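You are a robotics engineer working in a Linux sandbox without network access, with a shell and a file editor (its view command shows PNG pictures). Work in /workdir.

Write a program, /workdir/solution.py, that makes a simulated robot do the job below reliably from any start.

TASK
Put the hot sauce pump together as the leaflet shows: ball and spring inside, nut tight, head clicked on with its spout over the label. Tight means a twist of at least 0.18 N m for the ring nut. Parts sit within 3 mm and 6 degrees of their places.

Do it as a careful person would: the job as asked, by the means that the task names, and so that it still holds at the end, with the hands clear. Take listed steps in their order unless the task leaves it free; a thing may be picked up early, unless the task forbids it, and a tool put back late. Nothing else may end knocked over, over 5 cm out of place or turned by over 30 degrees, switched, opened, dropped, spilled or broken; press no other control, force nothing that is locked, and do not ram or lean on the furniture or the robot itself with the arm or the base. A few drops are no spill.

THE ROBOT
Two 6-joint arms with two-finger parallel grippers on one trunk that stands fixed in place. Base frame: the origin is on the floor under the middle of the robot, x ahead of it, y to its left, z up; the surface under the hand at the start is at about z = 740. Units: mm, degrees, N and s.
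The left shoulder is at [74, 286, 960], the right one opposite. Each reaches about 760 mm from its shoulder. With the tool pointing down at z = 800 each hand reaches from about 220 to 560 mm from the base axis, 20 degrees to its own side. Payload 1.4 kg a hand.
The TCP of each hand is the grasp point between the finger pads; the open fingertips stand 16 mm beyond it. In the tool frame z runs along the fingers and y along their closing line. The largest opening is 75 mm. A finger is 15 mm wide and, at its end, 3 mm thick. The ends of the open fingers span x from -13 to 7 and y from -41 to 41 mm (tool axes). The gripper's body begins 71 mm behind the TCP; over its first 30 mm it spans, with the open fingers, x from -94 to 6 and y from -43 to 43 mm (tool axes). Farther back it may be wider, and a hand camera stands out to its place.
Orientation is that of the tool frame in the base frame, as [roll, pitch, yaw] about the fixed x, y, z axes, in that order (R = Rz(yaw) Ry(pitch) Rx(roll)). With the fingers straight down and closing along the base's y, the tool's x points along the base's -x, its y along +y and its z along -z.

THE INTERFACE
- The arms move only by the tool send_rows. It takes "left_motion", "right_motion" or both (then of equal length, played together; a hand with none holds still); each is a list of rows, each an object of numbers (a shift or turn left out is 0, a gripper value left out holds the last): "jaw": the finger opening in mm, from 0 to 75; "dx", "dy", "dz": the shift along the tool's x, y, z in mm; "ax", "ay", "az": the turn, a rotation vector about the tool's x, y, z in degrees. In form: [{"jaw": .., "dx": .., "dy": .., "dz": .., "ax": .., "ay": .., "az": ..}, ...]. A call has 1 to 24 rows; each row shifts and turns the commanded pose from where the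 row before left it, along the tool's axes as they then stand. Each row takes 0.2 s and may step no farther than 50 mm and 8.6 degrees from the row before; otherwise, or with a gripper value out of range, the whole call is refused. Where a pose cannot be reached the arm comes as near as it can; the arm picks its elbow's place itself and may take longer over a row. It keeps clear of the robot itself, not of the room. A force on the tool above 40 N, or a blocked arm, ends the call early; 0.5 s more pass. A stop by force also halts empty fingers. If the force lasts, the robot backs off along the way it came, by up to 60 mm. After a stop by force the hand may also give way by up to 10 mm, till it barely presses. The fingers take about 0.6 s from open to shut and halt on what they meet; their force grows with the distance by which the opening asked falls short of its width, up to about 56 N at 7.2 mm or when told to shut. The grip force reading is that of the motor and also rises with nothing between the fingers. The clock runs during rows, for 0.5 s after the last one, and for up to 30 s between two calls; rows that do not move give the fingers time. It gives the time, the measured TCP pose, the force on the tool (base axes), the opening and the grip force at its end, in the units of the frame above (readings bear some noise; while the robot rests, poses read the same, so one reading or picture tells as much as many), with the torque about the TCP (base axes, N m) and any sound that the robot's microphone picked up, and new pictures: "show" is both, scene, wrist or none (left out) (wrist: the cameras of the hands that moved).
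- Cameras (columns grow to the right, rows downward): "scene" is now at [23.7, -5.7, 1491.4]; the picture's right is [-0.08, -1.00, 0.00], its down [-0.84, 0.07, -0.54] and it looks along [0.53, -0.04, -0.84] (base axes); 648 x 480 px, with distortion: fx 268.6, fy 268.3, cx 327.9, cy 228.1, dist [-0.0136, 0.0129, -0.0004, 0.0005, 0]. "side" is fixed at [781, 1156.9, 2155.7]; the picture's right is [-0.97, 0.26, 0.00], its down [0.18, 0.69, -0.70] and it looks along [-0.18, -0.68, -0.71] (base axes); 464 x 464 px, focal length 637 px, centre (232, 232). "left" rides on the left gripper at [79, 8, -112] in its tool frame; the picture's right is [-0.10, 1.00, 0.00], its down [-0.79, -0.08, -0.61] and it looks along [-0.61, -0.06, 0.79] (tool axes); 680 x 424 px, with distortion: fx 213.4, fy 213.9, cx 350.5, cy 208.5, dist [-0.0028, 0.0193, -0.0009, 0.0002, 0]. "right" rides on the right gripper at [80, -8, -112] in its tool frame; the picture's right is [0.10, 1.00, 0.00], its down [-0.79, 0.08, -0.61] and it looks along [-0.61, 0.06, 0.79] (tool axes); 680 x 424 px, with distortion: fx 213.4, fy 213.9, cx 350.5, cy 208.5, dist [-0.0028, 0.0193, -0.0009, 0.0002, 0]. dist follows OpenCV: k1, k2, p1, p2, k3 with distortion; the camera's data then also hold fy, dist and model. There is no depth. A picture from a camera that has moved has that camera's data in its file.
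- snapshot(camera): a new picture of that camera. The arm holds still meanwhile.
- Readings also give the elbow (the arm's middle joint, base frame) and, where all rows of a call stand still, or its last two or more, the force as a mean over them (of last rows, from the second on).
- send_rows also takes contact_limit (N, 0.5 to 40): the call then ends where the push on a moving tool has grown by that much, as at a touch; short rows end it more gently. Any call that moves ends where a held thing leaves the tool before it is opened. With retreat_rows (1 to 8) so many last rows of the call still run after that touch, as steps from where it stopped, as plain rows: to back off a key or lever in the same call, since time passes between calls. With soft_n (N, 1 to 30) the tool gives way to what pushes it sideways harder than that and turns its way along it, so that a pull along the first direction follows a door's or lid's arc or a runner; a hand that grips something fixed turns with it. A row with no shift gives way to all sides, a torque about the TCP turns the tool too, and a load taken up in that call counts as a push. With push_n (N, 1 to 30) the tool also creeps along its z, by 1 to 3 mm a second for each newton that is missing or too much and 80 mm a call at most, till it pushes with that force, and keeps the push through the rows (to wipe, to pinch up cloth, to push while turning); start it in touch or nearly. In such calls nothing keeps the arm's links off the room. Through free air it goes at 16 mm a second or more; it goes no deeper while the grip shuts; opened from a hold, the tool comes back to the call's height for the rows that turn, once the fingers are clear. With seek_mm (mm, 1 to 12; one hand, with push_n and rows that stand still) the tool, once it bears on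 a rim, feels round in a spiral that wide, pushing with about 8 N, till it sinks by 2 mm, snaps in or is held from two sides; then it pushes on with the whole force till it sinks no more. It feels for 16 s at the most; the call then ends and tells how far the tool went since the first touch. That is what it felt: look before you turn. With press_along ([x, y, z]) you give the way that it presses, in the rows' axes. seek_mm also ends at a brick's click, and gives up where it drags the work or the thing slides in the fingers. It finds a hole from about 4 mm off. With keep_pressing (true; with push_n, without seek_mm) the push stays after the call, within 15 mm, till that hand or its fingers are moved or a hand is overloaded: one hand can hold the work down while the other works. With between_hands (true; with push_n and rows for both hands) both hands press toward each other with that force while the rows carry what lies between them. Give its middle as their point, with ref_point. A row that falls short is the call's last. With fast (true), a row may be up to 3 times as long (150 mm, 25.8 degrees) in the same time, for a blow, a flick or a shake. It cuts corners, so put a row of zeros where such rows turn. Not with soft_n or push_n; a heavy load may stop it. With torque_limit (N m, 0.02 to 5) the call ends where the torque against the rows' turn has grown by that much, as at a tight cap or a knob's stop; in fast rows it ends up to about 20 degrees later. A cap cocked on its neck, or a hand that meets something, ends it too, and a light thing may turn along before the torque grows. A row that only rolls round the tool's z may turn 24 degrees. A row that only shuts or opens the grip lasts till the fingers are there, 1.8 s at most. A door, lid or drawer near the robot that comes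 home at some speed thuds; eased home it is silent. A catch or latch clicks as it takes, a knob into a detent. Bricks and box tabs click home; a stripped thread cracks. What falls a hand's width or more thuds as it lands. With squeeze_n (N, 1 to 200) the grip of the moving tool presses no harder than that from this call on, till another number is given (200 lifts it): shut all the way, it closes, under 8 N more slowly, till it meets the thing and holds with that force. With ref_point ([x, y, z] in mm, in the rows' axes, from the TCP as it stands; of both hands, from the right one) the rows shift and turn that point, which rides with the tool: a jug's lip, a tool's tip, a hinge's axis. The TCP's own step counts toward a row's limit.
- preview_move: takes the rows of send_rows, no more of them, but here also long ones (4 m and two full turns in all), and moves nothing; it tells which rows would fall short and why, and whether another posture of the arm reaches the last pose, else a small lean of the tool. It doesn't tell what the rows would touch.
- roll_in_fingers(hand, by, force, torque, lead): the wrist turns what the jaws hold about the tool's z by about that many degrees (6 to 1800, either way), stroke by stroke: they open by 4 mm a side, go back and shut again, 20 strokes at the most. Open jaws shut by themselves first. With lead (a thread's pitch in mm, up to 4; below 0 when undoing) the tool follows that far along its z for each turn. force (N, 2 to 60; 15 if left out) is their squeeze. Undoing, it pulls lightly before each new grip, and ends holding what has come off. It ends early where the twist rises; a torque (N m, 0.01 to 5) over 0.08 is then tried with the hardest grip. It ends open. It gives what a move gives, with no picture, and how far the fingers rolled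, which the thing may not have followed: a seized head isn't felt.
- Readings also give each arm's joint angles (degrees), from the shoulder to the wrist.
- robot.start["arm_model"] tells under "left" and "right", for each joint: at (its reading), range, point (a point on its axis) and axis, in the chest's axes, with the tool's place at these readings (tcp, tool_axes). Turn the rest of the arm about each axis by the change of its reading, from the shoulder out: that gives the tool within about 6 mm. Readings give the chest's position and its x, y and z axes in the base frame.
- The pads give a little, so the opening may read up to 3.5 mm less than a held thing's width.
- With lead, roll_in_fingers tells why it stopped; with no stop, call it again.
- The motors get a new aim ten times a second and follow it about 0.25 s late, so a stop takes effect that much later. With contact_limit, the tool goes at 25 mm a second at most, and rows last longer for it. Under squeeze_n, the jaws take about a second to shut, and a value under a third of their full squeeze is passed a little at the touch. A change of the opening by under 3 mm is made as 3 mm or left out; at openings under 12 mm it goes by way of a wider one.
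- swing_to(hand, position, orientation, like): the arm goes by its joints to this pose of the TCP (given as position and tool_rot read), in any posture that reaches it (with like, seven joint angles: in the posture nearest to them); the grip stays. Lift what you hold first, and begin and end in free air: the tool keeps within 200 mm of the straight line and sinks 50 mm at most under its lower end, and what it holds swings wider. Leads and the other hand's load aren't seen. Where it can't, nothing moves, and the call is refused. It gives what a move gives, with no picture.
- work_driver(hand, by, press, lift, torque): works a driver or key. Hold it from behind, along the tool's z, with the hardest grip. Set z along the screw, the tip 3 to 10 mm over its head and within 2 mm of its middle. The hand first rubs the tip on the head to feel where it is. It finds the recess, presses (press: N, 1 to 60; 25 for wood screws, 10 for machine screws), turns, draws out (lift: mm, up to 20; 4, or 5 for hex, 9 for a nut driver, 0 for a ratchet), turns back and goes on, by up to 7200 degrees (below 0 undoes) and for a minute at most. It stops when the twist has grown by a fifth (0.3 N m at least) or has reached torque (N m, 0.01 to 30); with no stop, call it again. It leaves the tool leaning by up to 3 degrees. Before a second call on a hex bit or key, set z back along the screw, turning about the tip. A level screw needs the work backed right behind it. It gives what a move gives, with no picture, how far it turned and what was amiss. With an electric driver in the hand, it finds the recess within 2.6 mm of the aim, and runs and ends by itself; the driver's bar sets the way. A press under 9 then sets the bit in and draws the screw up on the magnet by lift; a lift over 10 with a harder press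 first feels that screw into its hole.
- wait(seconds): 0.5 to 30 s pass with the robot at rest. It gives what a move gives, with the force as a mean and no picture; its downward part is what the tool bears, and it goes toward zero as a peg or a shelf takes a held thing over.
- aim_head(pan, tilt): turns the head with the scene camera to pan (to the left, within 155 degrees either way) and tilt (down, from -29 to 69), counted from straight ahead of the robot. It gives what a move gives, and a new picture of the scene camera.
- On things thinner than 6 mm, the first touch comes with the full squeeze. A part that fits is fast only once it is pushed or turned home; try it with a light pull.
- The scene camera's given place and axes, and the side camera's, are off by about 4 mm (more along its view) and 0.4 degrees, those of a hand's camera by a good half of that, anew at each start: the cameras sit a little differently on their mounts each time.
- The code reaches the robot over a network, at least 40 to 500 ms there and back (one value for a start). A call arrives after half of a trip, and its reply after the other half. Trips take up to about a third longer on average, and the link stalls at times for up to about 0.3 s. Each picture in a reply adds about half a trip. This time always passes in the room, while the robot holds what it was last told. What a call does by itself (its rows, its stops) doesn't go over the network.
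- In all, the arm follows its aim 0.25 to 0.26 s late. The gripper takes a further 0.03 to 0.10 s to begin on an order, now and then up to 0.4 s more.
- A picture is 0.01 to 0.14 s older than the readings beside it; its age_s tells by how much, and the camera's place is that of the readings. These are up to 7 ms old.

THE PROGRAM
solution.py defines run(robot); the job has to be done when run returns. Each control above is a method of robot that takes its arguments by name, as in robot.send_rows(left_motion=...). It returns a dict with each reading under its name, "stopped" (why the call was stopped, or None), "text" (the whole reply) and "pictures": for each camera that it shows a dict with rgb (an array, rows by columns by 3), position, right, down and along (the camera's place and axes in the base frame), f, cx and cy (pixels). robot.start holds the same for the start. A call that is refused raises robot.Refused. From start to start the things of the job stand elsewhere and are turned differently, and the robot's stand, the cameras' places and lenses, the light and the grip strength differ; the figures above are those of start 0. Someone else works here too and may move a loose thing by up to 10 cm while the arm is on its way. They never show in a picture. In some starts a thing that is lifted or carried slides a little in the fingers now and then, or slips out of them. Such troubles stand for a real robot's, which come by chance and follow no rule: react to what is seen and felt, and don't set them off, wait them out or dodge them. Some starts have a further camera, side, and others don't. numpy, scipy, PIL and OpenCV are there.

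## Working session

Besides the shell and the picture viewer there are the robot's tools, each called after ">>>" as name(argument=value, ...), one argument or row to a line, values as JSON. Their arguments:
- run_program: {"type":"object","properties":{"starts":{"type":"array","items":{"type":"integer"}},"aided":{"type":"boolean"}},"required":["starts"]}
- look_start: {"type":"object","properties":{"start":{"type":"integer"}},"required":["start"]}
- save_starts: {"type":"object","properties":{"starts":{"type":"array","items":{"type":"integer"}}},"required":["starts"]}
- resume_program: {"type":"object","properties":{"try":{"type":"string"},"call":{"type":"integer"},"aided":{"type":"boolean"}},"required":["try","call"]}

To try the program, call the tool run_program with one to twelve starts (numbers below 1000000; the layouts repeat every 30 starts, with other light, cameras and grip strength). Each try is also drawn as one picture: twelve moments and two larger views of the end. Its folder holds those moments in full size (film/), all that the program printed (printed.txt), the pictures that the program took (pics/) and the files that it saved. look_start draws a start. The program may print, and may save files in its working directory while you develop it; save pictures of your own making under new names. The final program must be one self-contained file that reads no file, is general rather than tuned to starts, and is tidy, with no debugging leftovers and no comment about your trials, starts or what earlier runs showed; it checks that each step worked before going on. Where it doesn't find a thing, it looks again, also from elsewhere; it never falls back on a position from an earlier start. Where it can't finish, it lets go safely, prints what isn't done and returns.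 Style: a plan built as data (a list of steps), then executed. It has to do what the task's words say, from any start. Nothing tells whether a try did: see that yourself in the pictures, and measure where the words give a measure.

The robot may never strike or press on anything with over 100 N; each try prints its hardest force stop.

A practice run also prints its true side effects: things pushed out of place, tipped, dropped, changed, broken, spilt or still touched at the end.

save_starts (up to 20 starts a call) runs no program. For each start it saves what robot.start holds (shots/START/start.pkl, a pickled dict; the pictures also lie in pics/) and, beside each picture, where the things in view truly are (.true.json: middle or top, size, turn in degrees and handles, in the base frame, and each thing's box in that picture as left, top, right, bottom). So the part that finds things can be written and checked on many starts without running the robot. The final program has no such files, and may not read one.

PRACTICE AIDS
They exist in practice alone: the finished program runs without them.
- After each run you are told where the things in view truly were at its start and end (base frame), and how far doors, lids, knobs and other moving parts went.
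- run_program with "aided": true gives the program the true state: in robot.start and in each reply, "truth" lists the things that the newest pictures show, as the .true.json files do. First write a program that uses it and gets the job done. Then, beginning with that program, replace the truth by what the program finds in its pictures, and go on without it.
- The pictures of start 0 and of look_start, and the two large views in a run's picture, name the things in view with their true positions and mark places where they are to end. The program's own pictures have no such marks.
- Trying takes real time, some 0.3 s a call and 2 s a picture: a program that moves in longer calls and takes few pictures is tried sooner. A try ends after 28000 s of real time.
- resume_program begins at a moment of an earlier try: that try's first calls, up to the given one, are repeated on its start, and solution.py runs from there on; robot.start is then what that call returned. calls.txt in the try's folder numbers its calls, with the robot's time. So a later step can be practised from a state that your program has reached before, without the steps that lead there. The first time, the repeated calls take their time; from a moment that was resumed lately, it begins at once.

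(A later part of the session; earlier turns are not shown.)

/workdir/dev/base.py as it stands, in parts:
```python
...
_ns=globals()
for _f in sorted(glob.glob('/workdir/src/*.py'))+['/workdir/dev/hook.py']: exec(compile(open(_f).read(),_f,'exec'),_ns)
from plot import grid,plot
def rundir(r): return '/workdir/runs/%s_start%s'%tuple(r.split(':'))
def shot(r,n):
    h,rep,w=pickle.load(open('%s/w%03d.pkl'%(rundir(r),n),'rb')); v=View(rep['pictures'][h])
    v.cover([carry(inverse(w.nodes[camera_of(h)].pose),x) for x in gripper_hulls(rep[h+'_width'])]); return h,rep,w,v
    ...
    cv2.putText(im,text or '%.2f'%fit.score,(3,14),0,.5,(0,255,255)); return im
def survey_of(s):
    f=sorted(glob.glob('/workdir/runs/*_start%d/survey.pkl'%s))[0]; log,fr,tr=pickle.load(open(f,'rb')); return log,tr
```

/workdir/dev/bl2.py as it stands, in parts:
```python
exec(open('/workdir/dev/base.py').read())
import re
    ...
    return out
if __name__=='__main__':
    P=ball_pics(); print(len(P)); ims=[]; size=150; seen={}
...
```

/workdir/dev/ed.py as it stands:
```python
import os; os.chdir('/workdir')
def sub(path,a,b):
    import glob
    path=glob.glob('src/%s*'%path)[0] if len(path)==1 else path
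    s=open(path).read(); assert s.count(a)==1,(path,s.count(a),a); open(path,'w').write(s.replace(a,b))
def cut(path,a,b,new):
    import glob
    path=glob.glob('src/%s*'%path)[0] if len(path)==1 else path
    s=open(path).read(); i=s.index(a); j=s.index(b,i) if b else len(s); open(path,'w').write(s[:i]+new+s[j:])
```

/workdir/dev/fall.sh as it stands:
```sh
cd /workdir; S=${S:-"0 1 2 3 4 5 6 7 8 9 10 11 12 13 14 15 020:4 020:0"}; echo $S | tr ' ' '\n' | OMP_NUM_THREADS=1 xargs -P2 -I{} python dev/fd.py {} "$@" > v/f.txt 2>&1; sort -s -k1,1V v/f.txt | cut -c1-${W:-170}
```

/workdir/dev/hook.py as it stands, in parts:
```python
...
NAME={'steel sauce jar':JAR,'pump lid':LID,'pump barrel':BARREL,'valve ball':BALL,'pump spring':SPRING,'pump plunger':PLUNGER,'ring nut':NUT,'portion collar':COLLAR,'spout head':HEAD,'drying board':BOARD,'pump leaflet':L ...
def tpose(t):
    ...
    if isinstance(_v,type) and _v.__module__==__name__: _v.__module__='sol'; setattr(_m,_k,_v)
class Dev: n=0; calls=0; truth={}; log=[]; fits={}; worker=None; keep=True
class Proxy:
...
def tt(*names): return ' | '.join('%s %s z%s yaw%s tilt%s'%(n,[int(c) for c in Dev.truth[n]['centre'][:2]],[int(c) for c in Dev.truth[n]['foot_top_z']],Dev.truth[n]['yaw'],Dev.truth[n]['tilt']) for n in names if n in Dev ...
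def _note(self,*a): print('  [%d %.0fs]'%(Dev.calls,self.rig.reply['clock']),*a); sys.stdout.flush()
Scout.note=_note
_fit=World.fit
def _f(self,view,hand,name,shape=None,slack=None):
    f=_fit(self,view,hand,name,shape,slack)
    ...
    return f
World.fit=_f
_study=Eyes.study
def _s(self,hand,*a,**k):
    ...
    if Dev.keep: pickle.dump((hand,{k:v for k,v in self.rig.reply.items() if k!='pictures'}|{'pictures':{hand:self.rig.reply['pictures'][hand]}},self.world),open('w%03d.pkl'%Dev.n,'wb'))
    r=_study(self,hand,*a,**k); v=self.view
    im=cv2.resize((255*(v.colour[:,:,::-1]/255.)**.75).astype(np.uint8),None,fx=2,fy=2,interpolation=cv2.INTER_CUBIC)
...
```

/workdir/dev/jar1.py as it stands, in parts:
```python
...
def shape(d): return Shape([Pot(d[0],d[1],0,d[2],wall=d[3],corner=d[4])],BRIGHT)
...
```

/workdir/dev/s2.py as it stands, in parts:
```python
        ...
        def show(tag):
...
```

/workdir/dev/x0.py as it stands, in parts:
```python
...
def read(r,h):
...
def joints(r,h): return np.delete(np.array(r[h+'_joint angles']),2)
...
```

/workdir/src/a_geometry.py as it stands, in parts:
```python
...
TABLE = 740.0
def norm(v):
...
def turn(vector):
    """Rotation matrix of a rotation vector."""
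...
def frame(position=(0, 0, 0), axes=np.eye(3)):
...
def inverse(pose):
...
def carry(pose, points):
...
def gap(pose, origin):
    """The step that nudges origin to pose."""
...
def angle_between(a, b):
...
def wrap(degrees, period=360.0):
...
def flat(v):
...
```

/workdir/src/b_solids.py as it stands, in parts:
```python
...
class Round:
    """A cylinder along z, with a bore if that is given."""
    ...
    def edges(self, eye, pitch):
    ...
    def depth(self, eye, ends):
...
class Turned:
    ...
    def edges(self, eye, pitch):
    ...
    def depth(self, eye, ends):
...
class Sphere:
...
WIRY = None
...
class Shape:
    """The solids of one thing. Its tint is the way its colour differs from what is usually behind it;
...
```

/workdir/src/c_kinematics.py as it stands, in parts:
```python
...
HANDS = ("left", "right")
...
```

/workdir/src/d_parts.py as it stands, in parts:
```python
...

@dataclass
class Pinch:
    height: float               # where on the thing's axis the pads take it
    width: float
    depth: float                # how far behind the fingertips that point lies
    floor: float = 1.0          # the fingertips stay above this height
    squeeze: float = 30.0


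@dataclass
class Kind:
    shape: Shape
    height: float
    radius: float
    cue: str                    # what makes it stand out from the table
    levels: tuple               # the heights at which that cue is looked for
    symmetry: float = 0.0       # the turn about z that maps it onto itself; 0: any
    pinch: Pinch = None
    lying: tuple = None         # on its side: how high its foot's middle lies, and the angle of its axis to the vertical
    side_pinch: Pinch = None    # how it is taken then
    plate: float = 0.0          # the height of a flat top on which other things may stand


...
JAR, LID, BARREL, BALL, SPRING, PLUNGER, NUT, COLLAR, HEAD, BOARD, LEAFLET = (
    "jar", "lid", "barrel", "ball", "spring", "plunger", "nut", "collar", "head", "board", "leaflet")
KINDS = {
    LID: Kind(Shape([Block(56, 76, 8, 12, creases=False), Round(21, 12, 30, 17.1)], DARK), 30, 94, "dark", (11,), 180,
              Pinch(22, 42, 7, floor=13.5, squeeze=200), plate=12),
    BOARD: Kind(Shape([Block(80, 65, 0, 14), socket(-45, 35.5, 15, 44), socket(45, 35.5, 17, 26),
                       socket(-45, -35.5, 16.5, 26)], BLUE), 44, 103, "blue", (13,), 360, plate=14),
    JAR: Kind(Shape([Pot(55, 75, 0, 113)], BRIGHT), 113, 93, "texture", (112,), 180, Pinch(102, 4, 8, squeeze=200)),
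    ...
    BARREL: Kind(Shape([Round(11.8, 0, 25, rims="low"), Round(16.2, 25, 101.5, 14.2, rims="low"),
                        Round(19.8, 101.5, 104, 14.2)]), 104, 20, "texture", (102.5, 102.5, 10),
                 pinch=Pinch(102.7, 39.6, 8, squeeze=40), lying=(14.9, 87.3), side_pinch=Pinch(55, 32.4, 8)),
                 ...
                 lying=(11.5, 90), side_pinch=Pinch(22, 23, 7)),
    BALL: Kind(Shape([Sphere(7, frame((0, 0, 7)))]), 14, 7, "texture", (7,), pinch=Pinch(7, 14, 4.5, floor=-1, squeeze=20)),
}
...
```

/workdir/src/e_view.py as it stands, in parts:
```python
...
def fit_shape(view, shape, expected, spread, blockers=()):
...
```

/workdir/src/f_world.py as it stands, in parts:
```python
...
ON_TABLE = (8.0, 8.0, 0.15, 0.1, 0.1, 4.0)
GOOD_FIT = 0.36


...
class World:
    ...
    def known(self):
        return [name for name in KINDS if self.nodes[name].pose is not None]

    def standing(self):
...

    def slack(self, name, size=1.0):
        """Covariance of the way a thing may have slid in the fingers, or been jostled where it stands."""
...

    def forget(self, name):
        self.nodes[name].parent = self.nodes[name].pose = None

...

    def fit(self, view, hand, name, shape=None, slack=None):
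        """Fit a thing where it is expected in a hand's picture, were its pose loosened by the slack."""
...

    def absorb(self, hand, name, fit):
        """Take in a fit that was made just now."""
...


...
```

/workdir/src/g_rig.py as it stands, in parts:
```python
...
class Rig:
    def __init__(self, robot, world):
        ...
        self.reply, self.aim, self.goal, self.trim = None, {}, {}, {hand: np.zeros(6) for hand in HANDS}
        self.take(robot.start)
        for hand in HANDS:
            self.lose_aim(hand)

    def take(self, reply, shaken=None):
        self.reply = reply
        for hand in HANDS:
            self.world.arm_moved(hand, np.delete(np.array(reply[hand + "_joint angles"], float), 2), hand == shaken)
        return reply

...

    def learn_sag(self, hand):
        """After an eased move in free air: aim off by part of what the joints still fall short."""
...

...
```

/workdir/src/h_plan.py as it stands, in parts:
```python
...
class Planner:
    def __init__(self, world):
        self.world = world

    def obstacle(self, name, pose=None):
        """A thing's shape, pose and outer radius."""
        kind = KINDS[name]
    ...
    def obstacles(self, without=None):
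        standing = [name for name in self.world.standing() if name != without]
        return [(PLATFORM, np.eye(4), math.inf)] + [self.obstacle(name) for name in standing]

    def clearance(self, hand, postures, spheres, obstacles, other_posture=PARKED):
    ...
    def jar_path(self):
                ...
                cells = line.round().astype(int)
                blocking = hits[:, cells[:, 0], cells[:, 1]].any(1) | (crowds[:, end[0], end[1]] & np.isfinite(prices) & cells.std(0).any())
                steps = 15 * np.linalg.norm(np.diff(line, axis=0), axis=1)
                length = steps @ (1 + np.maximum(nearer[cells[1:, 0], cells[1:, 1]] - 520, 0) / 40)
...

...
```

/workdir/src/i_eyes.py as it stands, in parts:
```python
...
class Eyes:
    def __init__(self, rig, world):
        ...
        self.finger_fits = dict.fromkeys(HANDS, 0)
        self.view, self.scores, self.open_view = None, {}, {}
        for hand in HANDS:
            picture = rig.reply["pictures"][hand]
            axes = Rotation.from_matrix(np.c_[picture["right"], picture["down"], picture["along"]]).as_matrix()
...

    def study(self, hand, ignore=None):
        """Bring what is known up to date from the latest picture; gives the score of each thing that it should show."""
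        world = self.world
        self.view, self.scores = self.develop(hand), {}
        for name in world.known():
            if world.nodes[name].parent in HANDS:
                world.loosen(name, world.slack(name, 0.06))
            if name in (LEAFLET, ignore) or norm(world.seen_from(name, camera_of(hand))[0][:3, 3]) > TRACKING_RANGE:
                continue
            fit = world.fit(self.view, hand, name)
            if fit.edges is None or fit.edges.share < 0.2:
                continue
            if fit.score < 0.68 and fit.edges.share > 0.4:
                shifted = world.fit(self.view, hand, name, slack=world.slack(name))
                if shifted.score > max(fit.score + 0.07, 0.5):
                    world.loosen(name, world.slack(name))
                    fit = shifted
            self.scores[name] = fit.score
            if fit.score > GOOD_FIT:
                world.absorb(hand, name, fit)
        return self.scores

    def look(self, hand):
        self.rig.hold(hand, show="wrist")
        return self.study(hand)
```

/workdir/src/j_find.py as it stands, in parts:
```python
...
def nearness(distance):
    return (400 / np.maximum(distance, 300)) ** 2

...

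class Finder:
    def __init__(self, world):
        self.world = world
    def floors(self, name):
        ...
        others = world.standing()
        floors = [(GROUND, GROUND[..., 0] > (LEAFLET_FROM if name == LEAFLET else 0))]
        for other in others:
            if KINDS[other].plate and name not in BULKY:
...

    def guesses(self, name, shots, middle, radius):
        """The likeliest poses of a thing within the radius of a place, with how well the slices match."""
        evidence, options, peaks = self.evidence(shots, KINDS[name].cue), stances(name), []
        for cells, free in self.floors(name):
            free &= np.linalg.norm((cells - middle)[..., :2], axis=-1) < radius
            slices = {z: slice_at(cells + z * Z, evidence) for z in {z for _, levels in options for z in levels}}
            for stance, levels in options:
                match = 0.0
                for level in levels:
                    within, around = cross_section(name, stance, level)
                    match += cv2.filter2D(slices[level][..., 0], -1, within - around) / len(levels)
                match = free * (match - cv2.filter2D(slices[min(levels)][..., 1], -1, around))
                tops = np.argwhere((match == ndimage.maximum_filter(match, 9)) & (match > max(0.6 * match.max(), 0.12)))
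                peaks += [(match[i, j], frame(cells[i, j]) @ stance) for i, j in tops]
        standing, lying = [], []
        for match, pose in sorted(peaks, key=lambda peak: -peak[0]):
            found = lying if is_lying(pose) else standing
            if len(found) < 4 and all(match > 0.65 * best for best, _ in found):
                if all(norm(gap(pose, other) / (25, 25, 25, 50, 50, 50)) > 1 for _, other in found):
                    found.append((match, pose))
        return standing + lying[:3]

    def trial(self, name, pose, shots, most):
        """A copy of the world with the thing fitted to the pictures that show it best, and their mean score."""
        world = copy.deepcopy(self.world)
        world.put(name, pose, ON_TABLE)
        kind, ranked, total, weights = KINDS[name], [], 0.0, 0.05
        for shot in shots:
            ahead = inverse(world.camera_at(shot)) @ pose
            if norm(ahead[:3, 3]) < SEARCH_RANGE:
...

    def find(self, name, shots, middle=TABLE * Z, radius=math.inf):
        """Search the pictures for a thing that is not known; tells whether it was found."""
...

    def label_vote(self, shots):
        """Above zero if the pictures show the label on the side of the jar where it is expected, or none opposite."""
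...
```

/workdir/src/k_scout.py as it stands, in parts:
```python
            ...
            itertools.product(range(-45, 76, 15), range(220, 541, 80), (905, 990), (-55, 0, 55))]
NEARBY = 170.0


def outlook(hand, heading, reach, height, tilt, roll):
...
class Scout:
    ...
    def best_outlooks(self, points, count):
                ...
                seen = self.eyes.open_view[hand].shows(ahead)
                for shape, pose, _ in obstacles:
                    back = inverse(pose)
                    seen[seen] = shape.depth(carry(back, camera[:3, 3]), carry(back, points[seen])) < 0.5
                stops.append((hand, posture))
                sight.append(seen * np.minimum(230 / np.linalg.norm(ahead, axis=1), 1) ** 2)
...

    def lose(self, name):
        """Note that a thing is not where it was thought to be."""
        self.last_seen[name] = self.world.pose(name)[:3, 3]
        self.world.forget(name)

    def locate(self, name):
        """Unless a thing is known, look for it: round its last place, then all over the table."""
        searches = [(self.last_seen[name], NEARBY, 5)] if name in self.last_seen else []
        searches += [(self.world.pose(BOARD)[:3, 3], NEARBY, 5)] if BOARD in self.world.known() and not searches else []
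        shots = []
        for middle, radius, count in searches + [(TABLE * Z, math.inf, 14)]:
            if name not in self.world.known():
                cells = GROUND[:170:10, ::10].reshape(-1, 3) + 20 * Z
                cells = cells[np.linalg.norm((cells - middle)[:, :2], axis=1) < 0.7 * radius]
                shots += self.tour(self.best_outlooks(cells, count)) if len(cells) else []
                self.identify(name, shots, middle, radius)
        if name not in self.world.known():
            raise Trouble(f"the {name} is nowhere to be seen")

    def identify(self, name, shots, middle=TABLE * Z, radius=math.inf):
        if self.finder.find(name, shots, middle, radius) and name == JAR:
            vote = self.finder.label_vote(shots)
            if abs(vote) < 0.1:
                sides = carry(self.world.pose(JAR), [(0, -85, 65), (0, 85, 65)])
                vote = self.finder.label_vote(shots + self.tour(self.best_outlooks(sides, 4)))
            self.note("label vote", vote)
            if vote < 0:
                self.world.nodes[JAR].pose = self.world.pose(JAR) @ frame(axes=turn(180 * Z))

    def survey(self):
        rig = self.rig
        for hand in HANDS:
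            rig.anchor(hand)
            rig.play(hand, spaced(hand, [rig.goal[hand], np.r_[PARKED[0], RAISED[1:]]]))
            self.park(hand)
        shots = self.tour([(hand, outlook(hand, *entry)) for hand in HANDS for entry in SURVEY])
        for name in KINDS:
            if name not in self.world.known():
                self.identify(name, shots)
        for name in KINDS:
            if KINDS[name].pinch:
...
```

```bash
cd /workdir && cat > /tmp/e1.py <<'EOF'
exec(open('/workdir/dev/ed.py').read())
# ---- parts
sub('d','BALL: Kind(Shape([Sphere(7, frame((0, 0, 7)))]), 14, 7, "texture", (7,), pinch=Pinch(7, 14, 4.5, floor=-1, squeeze=20)),',
 'BALL: Kind(Shape([Sphere(7, frame((0, 0, 7)))], WIRY), 14, 7, "texture", (7,),\n               pinch=Pinch(7, 14, 4.5, floor=-1, squeeze=20)),')
# ---- world
sub('f','''        return [name for name in KINDS if self.nodes[name].pose is not None]
''','''        return [name for name in KINDS if self.root(name) in HANDS or self.nodes[self.root(name)].pose is not None]
''')
cut('f','    def slack(self','    def forget','''    def slacken(self, name, size=1.0):
        """Allow for an arm having bent, or for a thing having slid in the fingers or been jostled where it stands."""
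        node = self.nodes[name]
        if name in HANDS:
            self.loosen(name, size * np.r_[np.zeros(6), 2.5 * JOINT_PLAY])
        elif node.parent in HANDS:
            about_tcp = np.eye(6)
            about_tcp[:3, 3:] = np.radians(np.cross(np.eye(3), node.pose[:3, 3] - 8 * Z)).T
            self.loosen(name, about_tcp @ np.diag(np.square(size * SLID)) @ about_tcp.T)
        else:
            self.loosen(name, size * JOSTLED)

''')
sub('f','GOOD_FIT = 0.36\n','JOSTLED = np.array([5.0, 5.0, 0.05, 0.05, 0.05, 3.0])\nSLID = np.array([2.0, 0.4, 3.0, 1.0, 6.0, 4.0])\nGOOD_FIT = 0.36\n')
cut('f','    def fit(self, view','    def absorb','''    def fit(self, view, hand, name, shape=None):
        """Fit a thing where it is expected in a hand's picture."""
        expected, rates = self.seen_from(name, camera_of(hand))
        blockers = [] if shape else self.blockers(camera_of(hand), name)
        spread = rates @ self.cov @ rates.T + model_doubt(expected)
        return fit_shape(view, shape or KINDS[name].shape, expected, spread, blockers)

''')
# ---- rig
sub('g','''        self.take(robot.start)
''','''        self.sounds = ""
        self.take(robot.start)
''')
sub('g','''        self.reply = reply
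''','''        self.reply = reply
        self.sounds += reply.get("text", "").partition("heard:")[2].partition("\\n")[0]
''')
sub('g','''    def learn_sag(self''','''    def feel_down(self, hand):
        """Let the robot feel for the hole under what the hand holds."""
        down = -self.world.pose(hand)[2, :3]
        self.hold(hand, 3, push_n=8, seek_mm=5, press_along=down.tolist())
        self.lose_aim(hand)
        self.anchor(hand)

    def learn_sag(self''')
# ---- planner
sub('h','''        self.world = world

    def obstacle(self''','''        self.world = world
        self.shunned = {}       # the space in which each lost bulky thing may now stand

    def obstacle(self''')
sub('h','''        return [(PLATFORM, np.eye(4), math.inf)] + [self.obstacle(name) for name in standing]
''','''        return [(PLATFORM, np.eye(4), math.inf), *self.shunned.values(), *map(self.obstacle, standing)]
''')
sub('h',''' | (crowds[:, end[0], end[1]] & np.isfinite(prices) & cells.std(0).any())
''','''
                blocking |= crowds[:, end[0], end[1]] & np.isfinite(prices) & (end != start).any()
''')
# ---- eyes
sub('i','''        self.view, self.scores, self.open_view = None, {}, {}
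''','''        self.view, self.scores, self.open_view = None, {}, {}
        self.ignored = {LEAFLET}
''')
cut('i','    def study(self','    def look','''    def study(self, hand, ignore=None):
        """Bring what is known up to date from the latest picture; gives the score of each thing that it should show."""
        world = self.world
        self.view, self.scores = self.develop(hand), {}
        for name in world.known():
            if world.nodes[name].parent in HANDS:
                world.slacken(name, 0.06)
            distance = norm(world.seen_from(name, camera_of(hand))[0][:3, 3])
            if name not in self.ignored and name != ignore and distance < TRACKING_RANGE:
                self.track(hand, name)
        return self.scores

    def track(self, hand, name):
        """Fit a thing where it is expected; if it is loose and fits badly there, also a little way off."""
        world = self.world
        fit = world.fit(self.view, hand, name)
        if fit.edges is None or fit.edges.share < 0.2:
            return
        if fit.score < 0.68 and world.nodes[name].parent not in KINDS:
            strict = world.cov.copy()
            world.slacken(name)
            if world.nodes[name].parent is None and max(self.scores.values(), default=0) < 0.68:
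                world.slacken(hand)
            shifted = world.fit(self.view, hand, name)
            if shifted.score > max(fit.score + 0.07, 0.5):
                fit = shifted
            else:
                world.cov = strict
        self.scores[name] = fit.score
        if fit.score > GOOD_FIT:
            world.absorb(hand, name, fit)

''')
# ---- finder
sub('j','return (400 / np.maximum(distance, 300)) ** 2','return (400 / np.maximum(distance, 240)) ** 2')
sub('j','''class Finder:
''','''@dataclass
class Candidate:
    pose: np.ndarray
    match: float        # how well the slices show it
    score: float = 0.0  # how well its edges fit

    def rating(self):
        return self.score + 0.25 * self.match


def distinct(name, a, b):
    """Whether two poses of a thing differ by more than a fit would make up."""
    kind = KINDS[name]
    step = gap(a @ frame(kind.height / 2 * Z), b @ frame(kind.height / 2 * Z))
    turned = abs(wrap(step[5], kind.symmetry)) if kind.symmetry else angle_between(a[:3, 2], b[:3, 2])
    return norm(np.r_[step[:3] / 22, turned / 45]) > 1


class Finder:
''')
sub('j','''        floors = [(GROUND, GROUND[..., 0] > (LEAFLET_FROM if name == LEAFLET else 0))]
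''','''        raised = -world.nodes[JAR].pose[2, 3] if world.nodes[JAR].parent == name else 0.0
        floors = [(GROUND + raised * Z, GROUND[..., 0] > (LEAFLET_FROM if name == LEAFLET else 0))]
''')
cut('j','    def guesses(self','    def trial','''    def guesses(self, name, shots, middle, radius):
        """The likeliest poses of a thing within the radius of a place: standing, lying, or showing only its foot."""
        evidence, options = self.evidence(shots, KINDS[name].cue), stances(name)
        peaks = {"standing": [], "foot": [], "lying": []}
        for cells, free in self.floors(name):
            free &= np.linalg.norm((cells - middle)[..., :2], axis=-1) < radius
            slices = {z: slice_at(cells + z * Z, evidence) for z in {z for _, levels in options for z in levels}}
            for stance, levels in options:
                sections = [cross_section(name, stance, level) for level in levels]
                matches = [cv2.filter2D(slices[z][..., 0], -1, a - b) for z, (a, b) in zip(levels, sections)]
                on_bench = cv2.filter2D(slices[levels[0]][..., 1], -1, sections[0][1])
                sorts = {"lying" if is_lying(stance) else "standing": np.mean(matches, 0)}
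                sorts.update({"foot": matches[0]} if len(levels) > 1 else {})
                for sort, match in sorts.items():
                    match = free * (match - on_bench)
                    tops = (match == ndimage.maximum_filter(match, 9)) & (match > max(0.6 * match.max(), 0.12))
                    peaks[sort] += [Candidate(frame(cells[i, j]) @ stance, match[i, j])
                                    for i, j in np.argwhere(tops[4:-4, 4:-4]) + 4]
        found = []
        for most, group in zip((4, 3, 3), peaks.values()):
            group.sort(key=lambda peak: -peak.match)
            room = len(found) + most
            for peak in group:
                if len(found) < room and peak.match > 0.65 * group[0].match:
                    if all(distinct(name, peak.pose, other.pose) for other in found):
                        found.append(peak)
        return found

''')
cut('j','    def find(self','    def label_vote','''    def candidates(self, name, shots, middle, radius):
        """The poses at which the pictures may show a thing that is not known, the best first."""
        found = self.guesses(name, shots, middle, radius)
        for candidate in found:
            candidate.score, world = self.trial(name, candidate.pose, shots, 4)
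            candidate.pose = world.pose(name)
        return sorted(found, key=lambda candidate: -candidate.rating())

    def accept(self, name, pose, shots):
        self.world.adopt(self.trial(name, pose, shots, 12)[1])

''')
sub('d','(102.5, 102.5, 10)','(10, 102.5, 102.5)')
sub('d','the heights at which that cue is looked for','the heights at which that cue is looked for, the lowest first')
# ---- scout
sub('k','''                for shape, pose, _ in obstacles:
                    back = inverse(pose)
                    seen[seen] = shape.depth(carry(back, camera[:3, 3]), carry(back, points[seen])) < 0.5
''','''                for name in world.standing():
                    back = inverse(world.pose(name))
                    seen[seen] = KINDS[name].shape.depth(carry(back, camera[:3, 3]), carry(back, points[seen])) < 0.5
''')
cut('k','    def lose(self','    def survey','''    def lose(self, name):
        """Note that a thing, with all that it carries, is not where it was thought to be."""
        world = self.world
        self.last_seen[name] = place = world.pose(name)[:3, 3]
        if name == world.root(JAR):
            top = max(world.pose(part)[2, 3] + KINDS[part].height for part in world.known() if world.root(part) == name)
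            self.planner.shunned[name] = (Shape([Round(195, TABLE, top)]), frame(flat(place)), math.inf)
        world.forget(name)

    def search(self, name):
        """Unless a thing is known, look for it: round its last place, then all over the table. Tells if it is known."""
        world, shots = self.world, []
        likely = self.last_seen.get(name, world.pose(BOARD)[:3, 3] if BOARD in world.known() else None)
        for middle, radius, count in ((likely, NEARBY, 5), (TABLE * Z, math.inf, 14)):
            if name not in world.known() and middle is not None:
                cells = GROUND[:170:10, ::10].reshape(-1, 3) + 20 * Z
                cells = cells[np.linalg.norm((cells - middle)[:, :2], axis=1) < 0.7 * radius]
                shots += self.tour(self.best_outlooks(cells, count)) if len(cells) else []
                self.identify(name, shots, middle, radius)
        return name in world.known()

    def locate(self, name):
        if not self.search(name):
            raise Trouble(f"the {name} is nowhere to be seen")

    def identify(self, name, shots, middle=TABLE * Z, radius=math.inf):
        """Find a thing in the pictures; where they leave a doubt, closer ones are added to them."""
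        found = self.finder.candidates(name, shots, middle, radius)
        self.note("found", name, found)
        rivals = [other for other in found if other.rating() > found[0].rating() - 0.12][:3]
        if found and (found[0].score < SURE_FIT or any(distinct(name, found[0].pose, other.pose) for other in rivals)):
            places = np.array([carry(other.pose, KINDS[name].height / 2 * Z) for other in rivals])
            shots += self.tour(self.best_outlooks(places, 4))
            found = self.finder.candidates(name, shots, middle, radius)
            self.note("found", name, found)
        if found and found[0].score > GOOD_FIT + 0.05:
            self.finder.accept(name, found[0].pose, shots)
            self.planner.shunned.pop(name, None)
            if name == self.world.root(JAR):
                self.find_label(shots)

    def find_label(self, shots):
        """Turn the jar's frame so that the label is on its -y side."""
        world, vote = self.world, self.finder.label_vote(shots)
        if abs(vote) < 0.1:
            sides = carry(world.pose(JAR), [(0, -85, 65), (0, 85, 65)])
            vote = self.finder.label_vote(shots + self.tour(self.best_outlooks(sides, 4)))
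        self.note("label vote", vote)
        if vote < 0:
            node = world.nodes[world.root(JAR)]
            node.pose = node.pose @ frame(axes=turn(180 * Z))

''')
sub('k','''        for name in KINDS:
            if name not in self.world.known():
                self.identify(name, shots)
''','''        for guess in self.finder.guesses(LEAFLET, shots, TABLE * Z, math.inf)[:1]:
            self.world.put(LEAFLET, guess.pose, ON_TABLE)
        for name in KINDS:
            if name not in self.world.known() and name != LEAFLET:
                self.identify(name, shots)
''')
sub('k','NEARBY = 170.0\n','NEARBY = 170.0\nSURE_FIT = 0.56\n')
EOF
python /tmp/e1.py && cat > dev/fd.py <<'EOF'
exec(open('/workdir/dev/base.py').read())
class FakeRobot:
    Refused=Exception
    def __init__(s,st): s.start=st
def truth_of(s):
    log,tr=survey_of(s); return log,{NAME.get(k,k):v for k,v in tr.items()}
def aligned(W,tr):
    ns=[n for n in (LID,BOARD,JAR,NUT,HEAD,COLLAR) if n in W.known() and n in tr and norm(W.pose(n)[:2,3]-tpose(tr[n])[:2,3])<40]
    if len(ns)<3: return np.eye(4)
    a=np.array([W.pose(n)[:3,3] for n in ns]); b=np.array([tpose(tr[n])[:3,3] for n in ns]); p,q=a-a.mean(0),b-b.mean(0)
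    R=turn(Z*math.degrees(math.atan2(np.cross(p,q)[:,2].sum(),(p*q).sum()))); return frame(b.mean(0)-R@a.mean(0),R)
def err(W,n,t,A):
    T=A@W.pose(n); 
    if t['tilt']: return carry(T,Z*KINDS[n].height/2)[:2]-t['centre'][:2],angle_between(T[:3,2],Z)-t['tilt']
    g=gap(T,tpose(t)); return g[:3],(wrap(g[5],KINDS[n].symmetry) if KINDS[n].symmetry else angle_between(T[:3,2],Z))
def load(s):
    if ':' in str(s):
        P=[pickle.load(open('%s/w%03d.pkl'%(rundir(s),n),'rb')) for n in range(1,13)]; tr={}
        for h,rep,_ in P: tr.update({NAME.get(t['name'],t['name']):t for t in rep.get('truth',[])})
        w=Worker.__new__(Worker); w.world=P[0][2]; w.rig=Rig.__new__(Rig); w.rig.world=w.world; w.rig.sounds=''; e=w.eyes=Eyes.__new__(Eyes); e.rig,e.world,e.finger_fits,e.open_view=w.rig,w.world,dict.fromkeys(HANDS,0),{}
        w.planner=Planner(w.world); log=[None]+[p[:2] for p in P]
    else: log,tr=truth_of(int(s)); w=Worker(FakeRobot(log[0]))
    shots=[]
    for h,r in log[1:]:
        w.rig.take(r); shots.append(Shot(h,w.world.joints[h],w.eyes.develop(h)))
    return w,shots,tr
if __name__=='__main__':
  V=[a[1:] for a in sys.argv if a[0]=='-']
  for s in [a for a in sys.argv[1:] if a[0]!='-']:
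    w,shots,tr=load(s); F=Finder(w.world); rep={}; doubt={}
    for g in F.guesses(LEAFLET,shots,TABLE*Z,math.inf)[:1]: w.world.put(LEAFLET,g.pose,ON_TABLE)
    for n in KINDS:
        if n==LEAFLET: continue
        f=F.candidates(n,shots,TABLE*Z,math.inf); A=aligned(w.world,tr)
        rep[n]=' '.join('[%s%.2f %.2f%s]'%('*' if n in tr and norm(carry(A@x.pose,Z*KINDS[n].height/2)[:2]-(tr[n]['centre'][:2] if n!=HEAD else tpose(tr[n])[:2,3]))<20 else '',x.match,x.score,'L'*int(is_lying(x.pose))) for x in f)
        doubt[n]=not f or f[0].score<SURE_FIT or any(distinct(n,f[0].pose,o.pose) for o in f if o.rating()>f[0].rating()-.12)
        if f and f[0].score>GOOD_FIT+.05: F.accept(n,f[0].pose,shots)
    A=aligned(w.world,tr)
    for n in KINDS:
        if n not in tr: continue
        if n in w.world.known():
            e,a=err(w.world,n,tr[n],A); bad=norm(e)>(7 if n!=LEAFLET else 25) or abs(a)>6
        else: e,a,bad='NOT FOUND',0,True
        if bad or n in V or 'v' in V or doubt.get(n): print(s,'!!' if bad else '  ','??' if doubt.get(n) else '  ',n,np.round(e) if bad and n in w.world.known() else e if bad else '','%.1f'%a if bad else '',rep.get(n,''),flush=True)
    v=F.label_vote(shots)*(1 if abs(wrap(gap(w.world.pose(JAR),tpose(tr[JAR]))[5]))<90 else -1)
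    if v<.15: print(s,'   label vote %.2f'%v)
EOF
python - <<'EOF'
exec(open('/workdir/dev/ed.py').read())
cut('dev/hook.py','def _f(self,view','World.fit=_f','''def _f(self,view,hand,name,shape=None):
    f=_fit(self,view,hand,name,shape)
    if name not in Dev.fits or not Dev.studying: Dev.fits[name]=f
    elif f.score>max(Dev.fits[name].score+.07,.5): print('      shifted',name,'%.2f->%.2f'%(Dev.fits[name].score,f.score),gap(f.pose,Dev.fits[name].pose)); Dev.fits[name]=f
    return f
''')
sub('dev/hook.py','class Dev: n=0;','class Dev: studying=False; n=0;')
sub('dev/hook.py','    r=_study(self,hand,*a,**k); v=self.view','    Dev.studying=True; r=_study(self,hand,*a,**k); v=self.view; Dev.studying=False')
sub('dev/hook.py',"def _note(self,*a): print(","Candidate.__repr__=lambda c:'(%d %d %d m%.2f s%.2f%s)'%(*c.pose[:3,3],c.match,c.score,' L'*int(is_lying(c.pose)))\ndef _note(self,*a): print(")
EOF
time W=150 bash dev/fall.sh -ball
```

```text
0    ?? board   [0.76 0.55] [0.76 0.46] [0.56 0.16] [0.55 0.14]
0 !!    leaflet [13. 10. -0.] 7.4 
0    ?? plunger   [*0.55 0.60] [0.58 0.51L] [0.59 0.41L] [0.54 0.25] [0.47 0.22L] [0.38 0.22] [0.55 0.11]
0    ?? spring   [*0.68 0.50] [*0.70 0.38L] [*0.70 0.36L] [*0.64 0.29L] [0.54 0.29] [0.62 0.23]
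0       ball   [*0.86 0.68] [0.57 0.30]
1       ball   [*0.86 0.73]
2    ?? board   [*0.89 0.59] [*0.89 0.48] [*0.58 0.16]
2       ball   [*0.79 0.84] [0.55 0.27]
3 !!    barrel [ 6. -6. -0.] 0.5 [*0.65 0.75] [0.80 0.19] [0.48 0.25L] [0.44 0.23L] [0.50 0.20L] [0.60 0.14]
3    ?? spring   [*0.61 0.53] [*0.68 0.39L] [*0.68 0.38L] [*0.58 0.26L] [0.41 0.28]
3       ball   [*0.91 0.70]
4    ?? board   [*0.84 0.53] [*0.85 0.47] [*0.62 0.26] [*0.63 0.24]
4       ball   [*0.91 0.67]
4    label vote 0.13
5    ?? board   [*0.73 0.50] [*0.73 0.43] [*0.52 0.21] [*0.51 0.21]
5       ball   [*0.83 0.69] [0.61 0.61]
6    ?? board   [*0.84 0.55] [*0.85 0.47] [*0.61 0.25] [0.61 0.21]
6    ?? spring   [*0.62 0.50] [*0.69 0.36L] [*0.69 0.33L] [0.67 0.28] [*0.61 0.27L]
6       ball   [*0.86 0.66]
7    ?? board   [*0.76 0.61] [*0.77 0.50] [0.58 0.27] [0.59 0.27]
7 !!    leaflet [ 60. -15.   0.] 24.7 
7    ?? spring   [*0.64 0.57] [*0.80 0.50L] [*0.80 0.46L] [*0.67 0.31L] [0.49 0.30] [0.48 0.28]
7       ball   [*0.85 0.65] [0.56 0.32]
8    ?? board   [0.85 0.59] [0.87 0.50] [0.65 0.24] [0.65 0.23]
8       ball   [*0.86 0.77]
9    ?? board   [*0.85 0.60] [*0.85 0.48] [0.61 0.25] [0.61 0.23]
9 !!    leaflet [ 95. -19.   0.] 5.3 
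9    ?? collar   [*0.50 0.43] [*0.47 0.42L] [*0.49 0.40L] [*0.49 0.39L]
9       ball   [*0.86 0.58]
10    ?? board   [*0.91 0.60] [*0.93 0.50] [*0.63 0.29] [*0.63 0.24]
10    ?? plunger   [*0.71 0.53L] [*0.65 0.36L] [0.40 0.31] [0.55 0.22] [0.47 0.24L] [*0.26 0.23] [0.50 0.11]
10    ?? spring   [*0.61 0.55] [*0.68 0.31L] [*0.73 0.29L] [*0.73 0.29L] [0.58 0.20]
10       ball   [*0.87 0.72]
11    ?? board   [*0.81 0.65] [*0.81 0.54] [0.60 0.29] [0.60 0.26]
11 !!    leaflet [27.  5.  0.] 8.4 
11    ?? spring   [*0.37 0.47] [0.51 0.40L] [0.51 0.40L] [0.43 0.31] [0.32 0.32] [0.47 0.27] [0.48 0.27L] [0.45 0.23]
11       ball   [*0.83 0.69] [0.56 0.33]
12    ?? spring   [*0.71 0.52L] [*0.71 0.51L] [*0.63 0.24L] [*0.47 0.24] [0.40 0.20]
12       ball   [*0.81 0.60]
13    ?? board   [0.81 0.62] [0.83 0.50] [0.61 0.24] [0.61 0.21]
13 !!    leaflet [ 53. -30.  -0.] 5.5 
13    ?? spring   [*0.73 0.53] [*0.76 0.27L] [*0.76 0.26L] [*0.68 0.25L] [0.48 0.26] [0.50 0.24] [0.48 0.24]
13       ball   [*0.66 0.86] [0.47 0.35] [0.44 0.34] [0.45 0.31]
14    ?? board   [*0.85 0.59] [*0.87 0.47] [*0.64 0.27] [*0.64 0.24]
14 !! ?? spring [1. 9.] 0.0 [*0.75 0.43L] [*0.75 0.43L] [*0.68 0.24L] [*0.46 0.29] [0.43 0.29] [*0.45 0.29]
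14       ball   [*0.82 0.62]
15    ?? board   [*0.82 0.61] [*0.82 0.50] [0.58 0.23] [0.58 0.17]
15 !!    leaflet [-27.  22.   0.] 5.4 
15    ?? ball   [*0.71 0.51] [0.51 0.42] [0.50 0.35] [0.51 0.32]
020:0    ?? board   [0.75 0.54] [0.75 0.39] [0.55 0.16] [0.54 0.13]
020:0    ?? spring   [*0.67 0.50] [*0.70 0.36L] [*0.70 0.36L] [*0.64 0.29L] [0.59 0.25] [0.50 0.22]
020:0       ball   [*0.84 0.64] [0.58 0.39]
020:4    ?? board   [*0.84 0.54] [*0.85 0.47] [*0.62 0.28] [*0.62 0.24]
020:4       ball   [*0.92 0.68]
020:4    label vote 0.13
real	2m24.613s
user	4m41.939s
sys	0m3.770s
```

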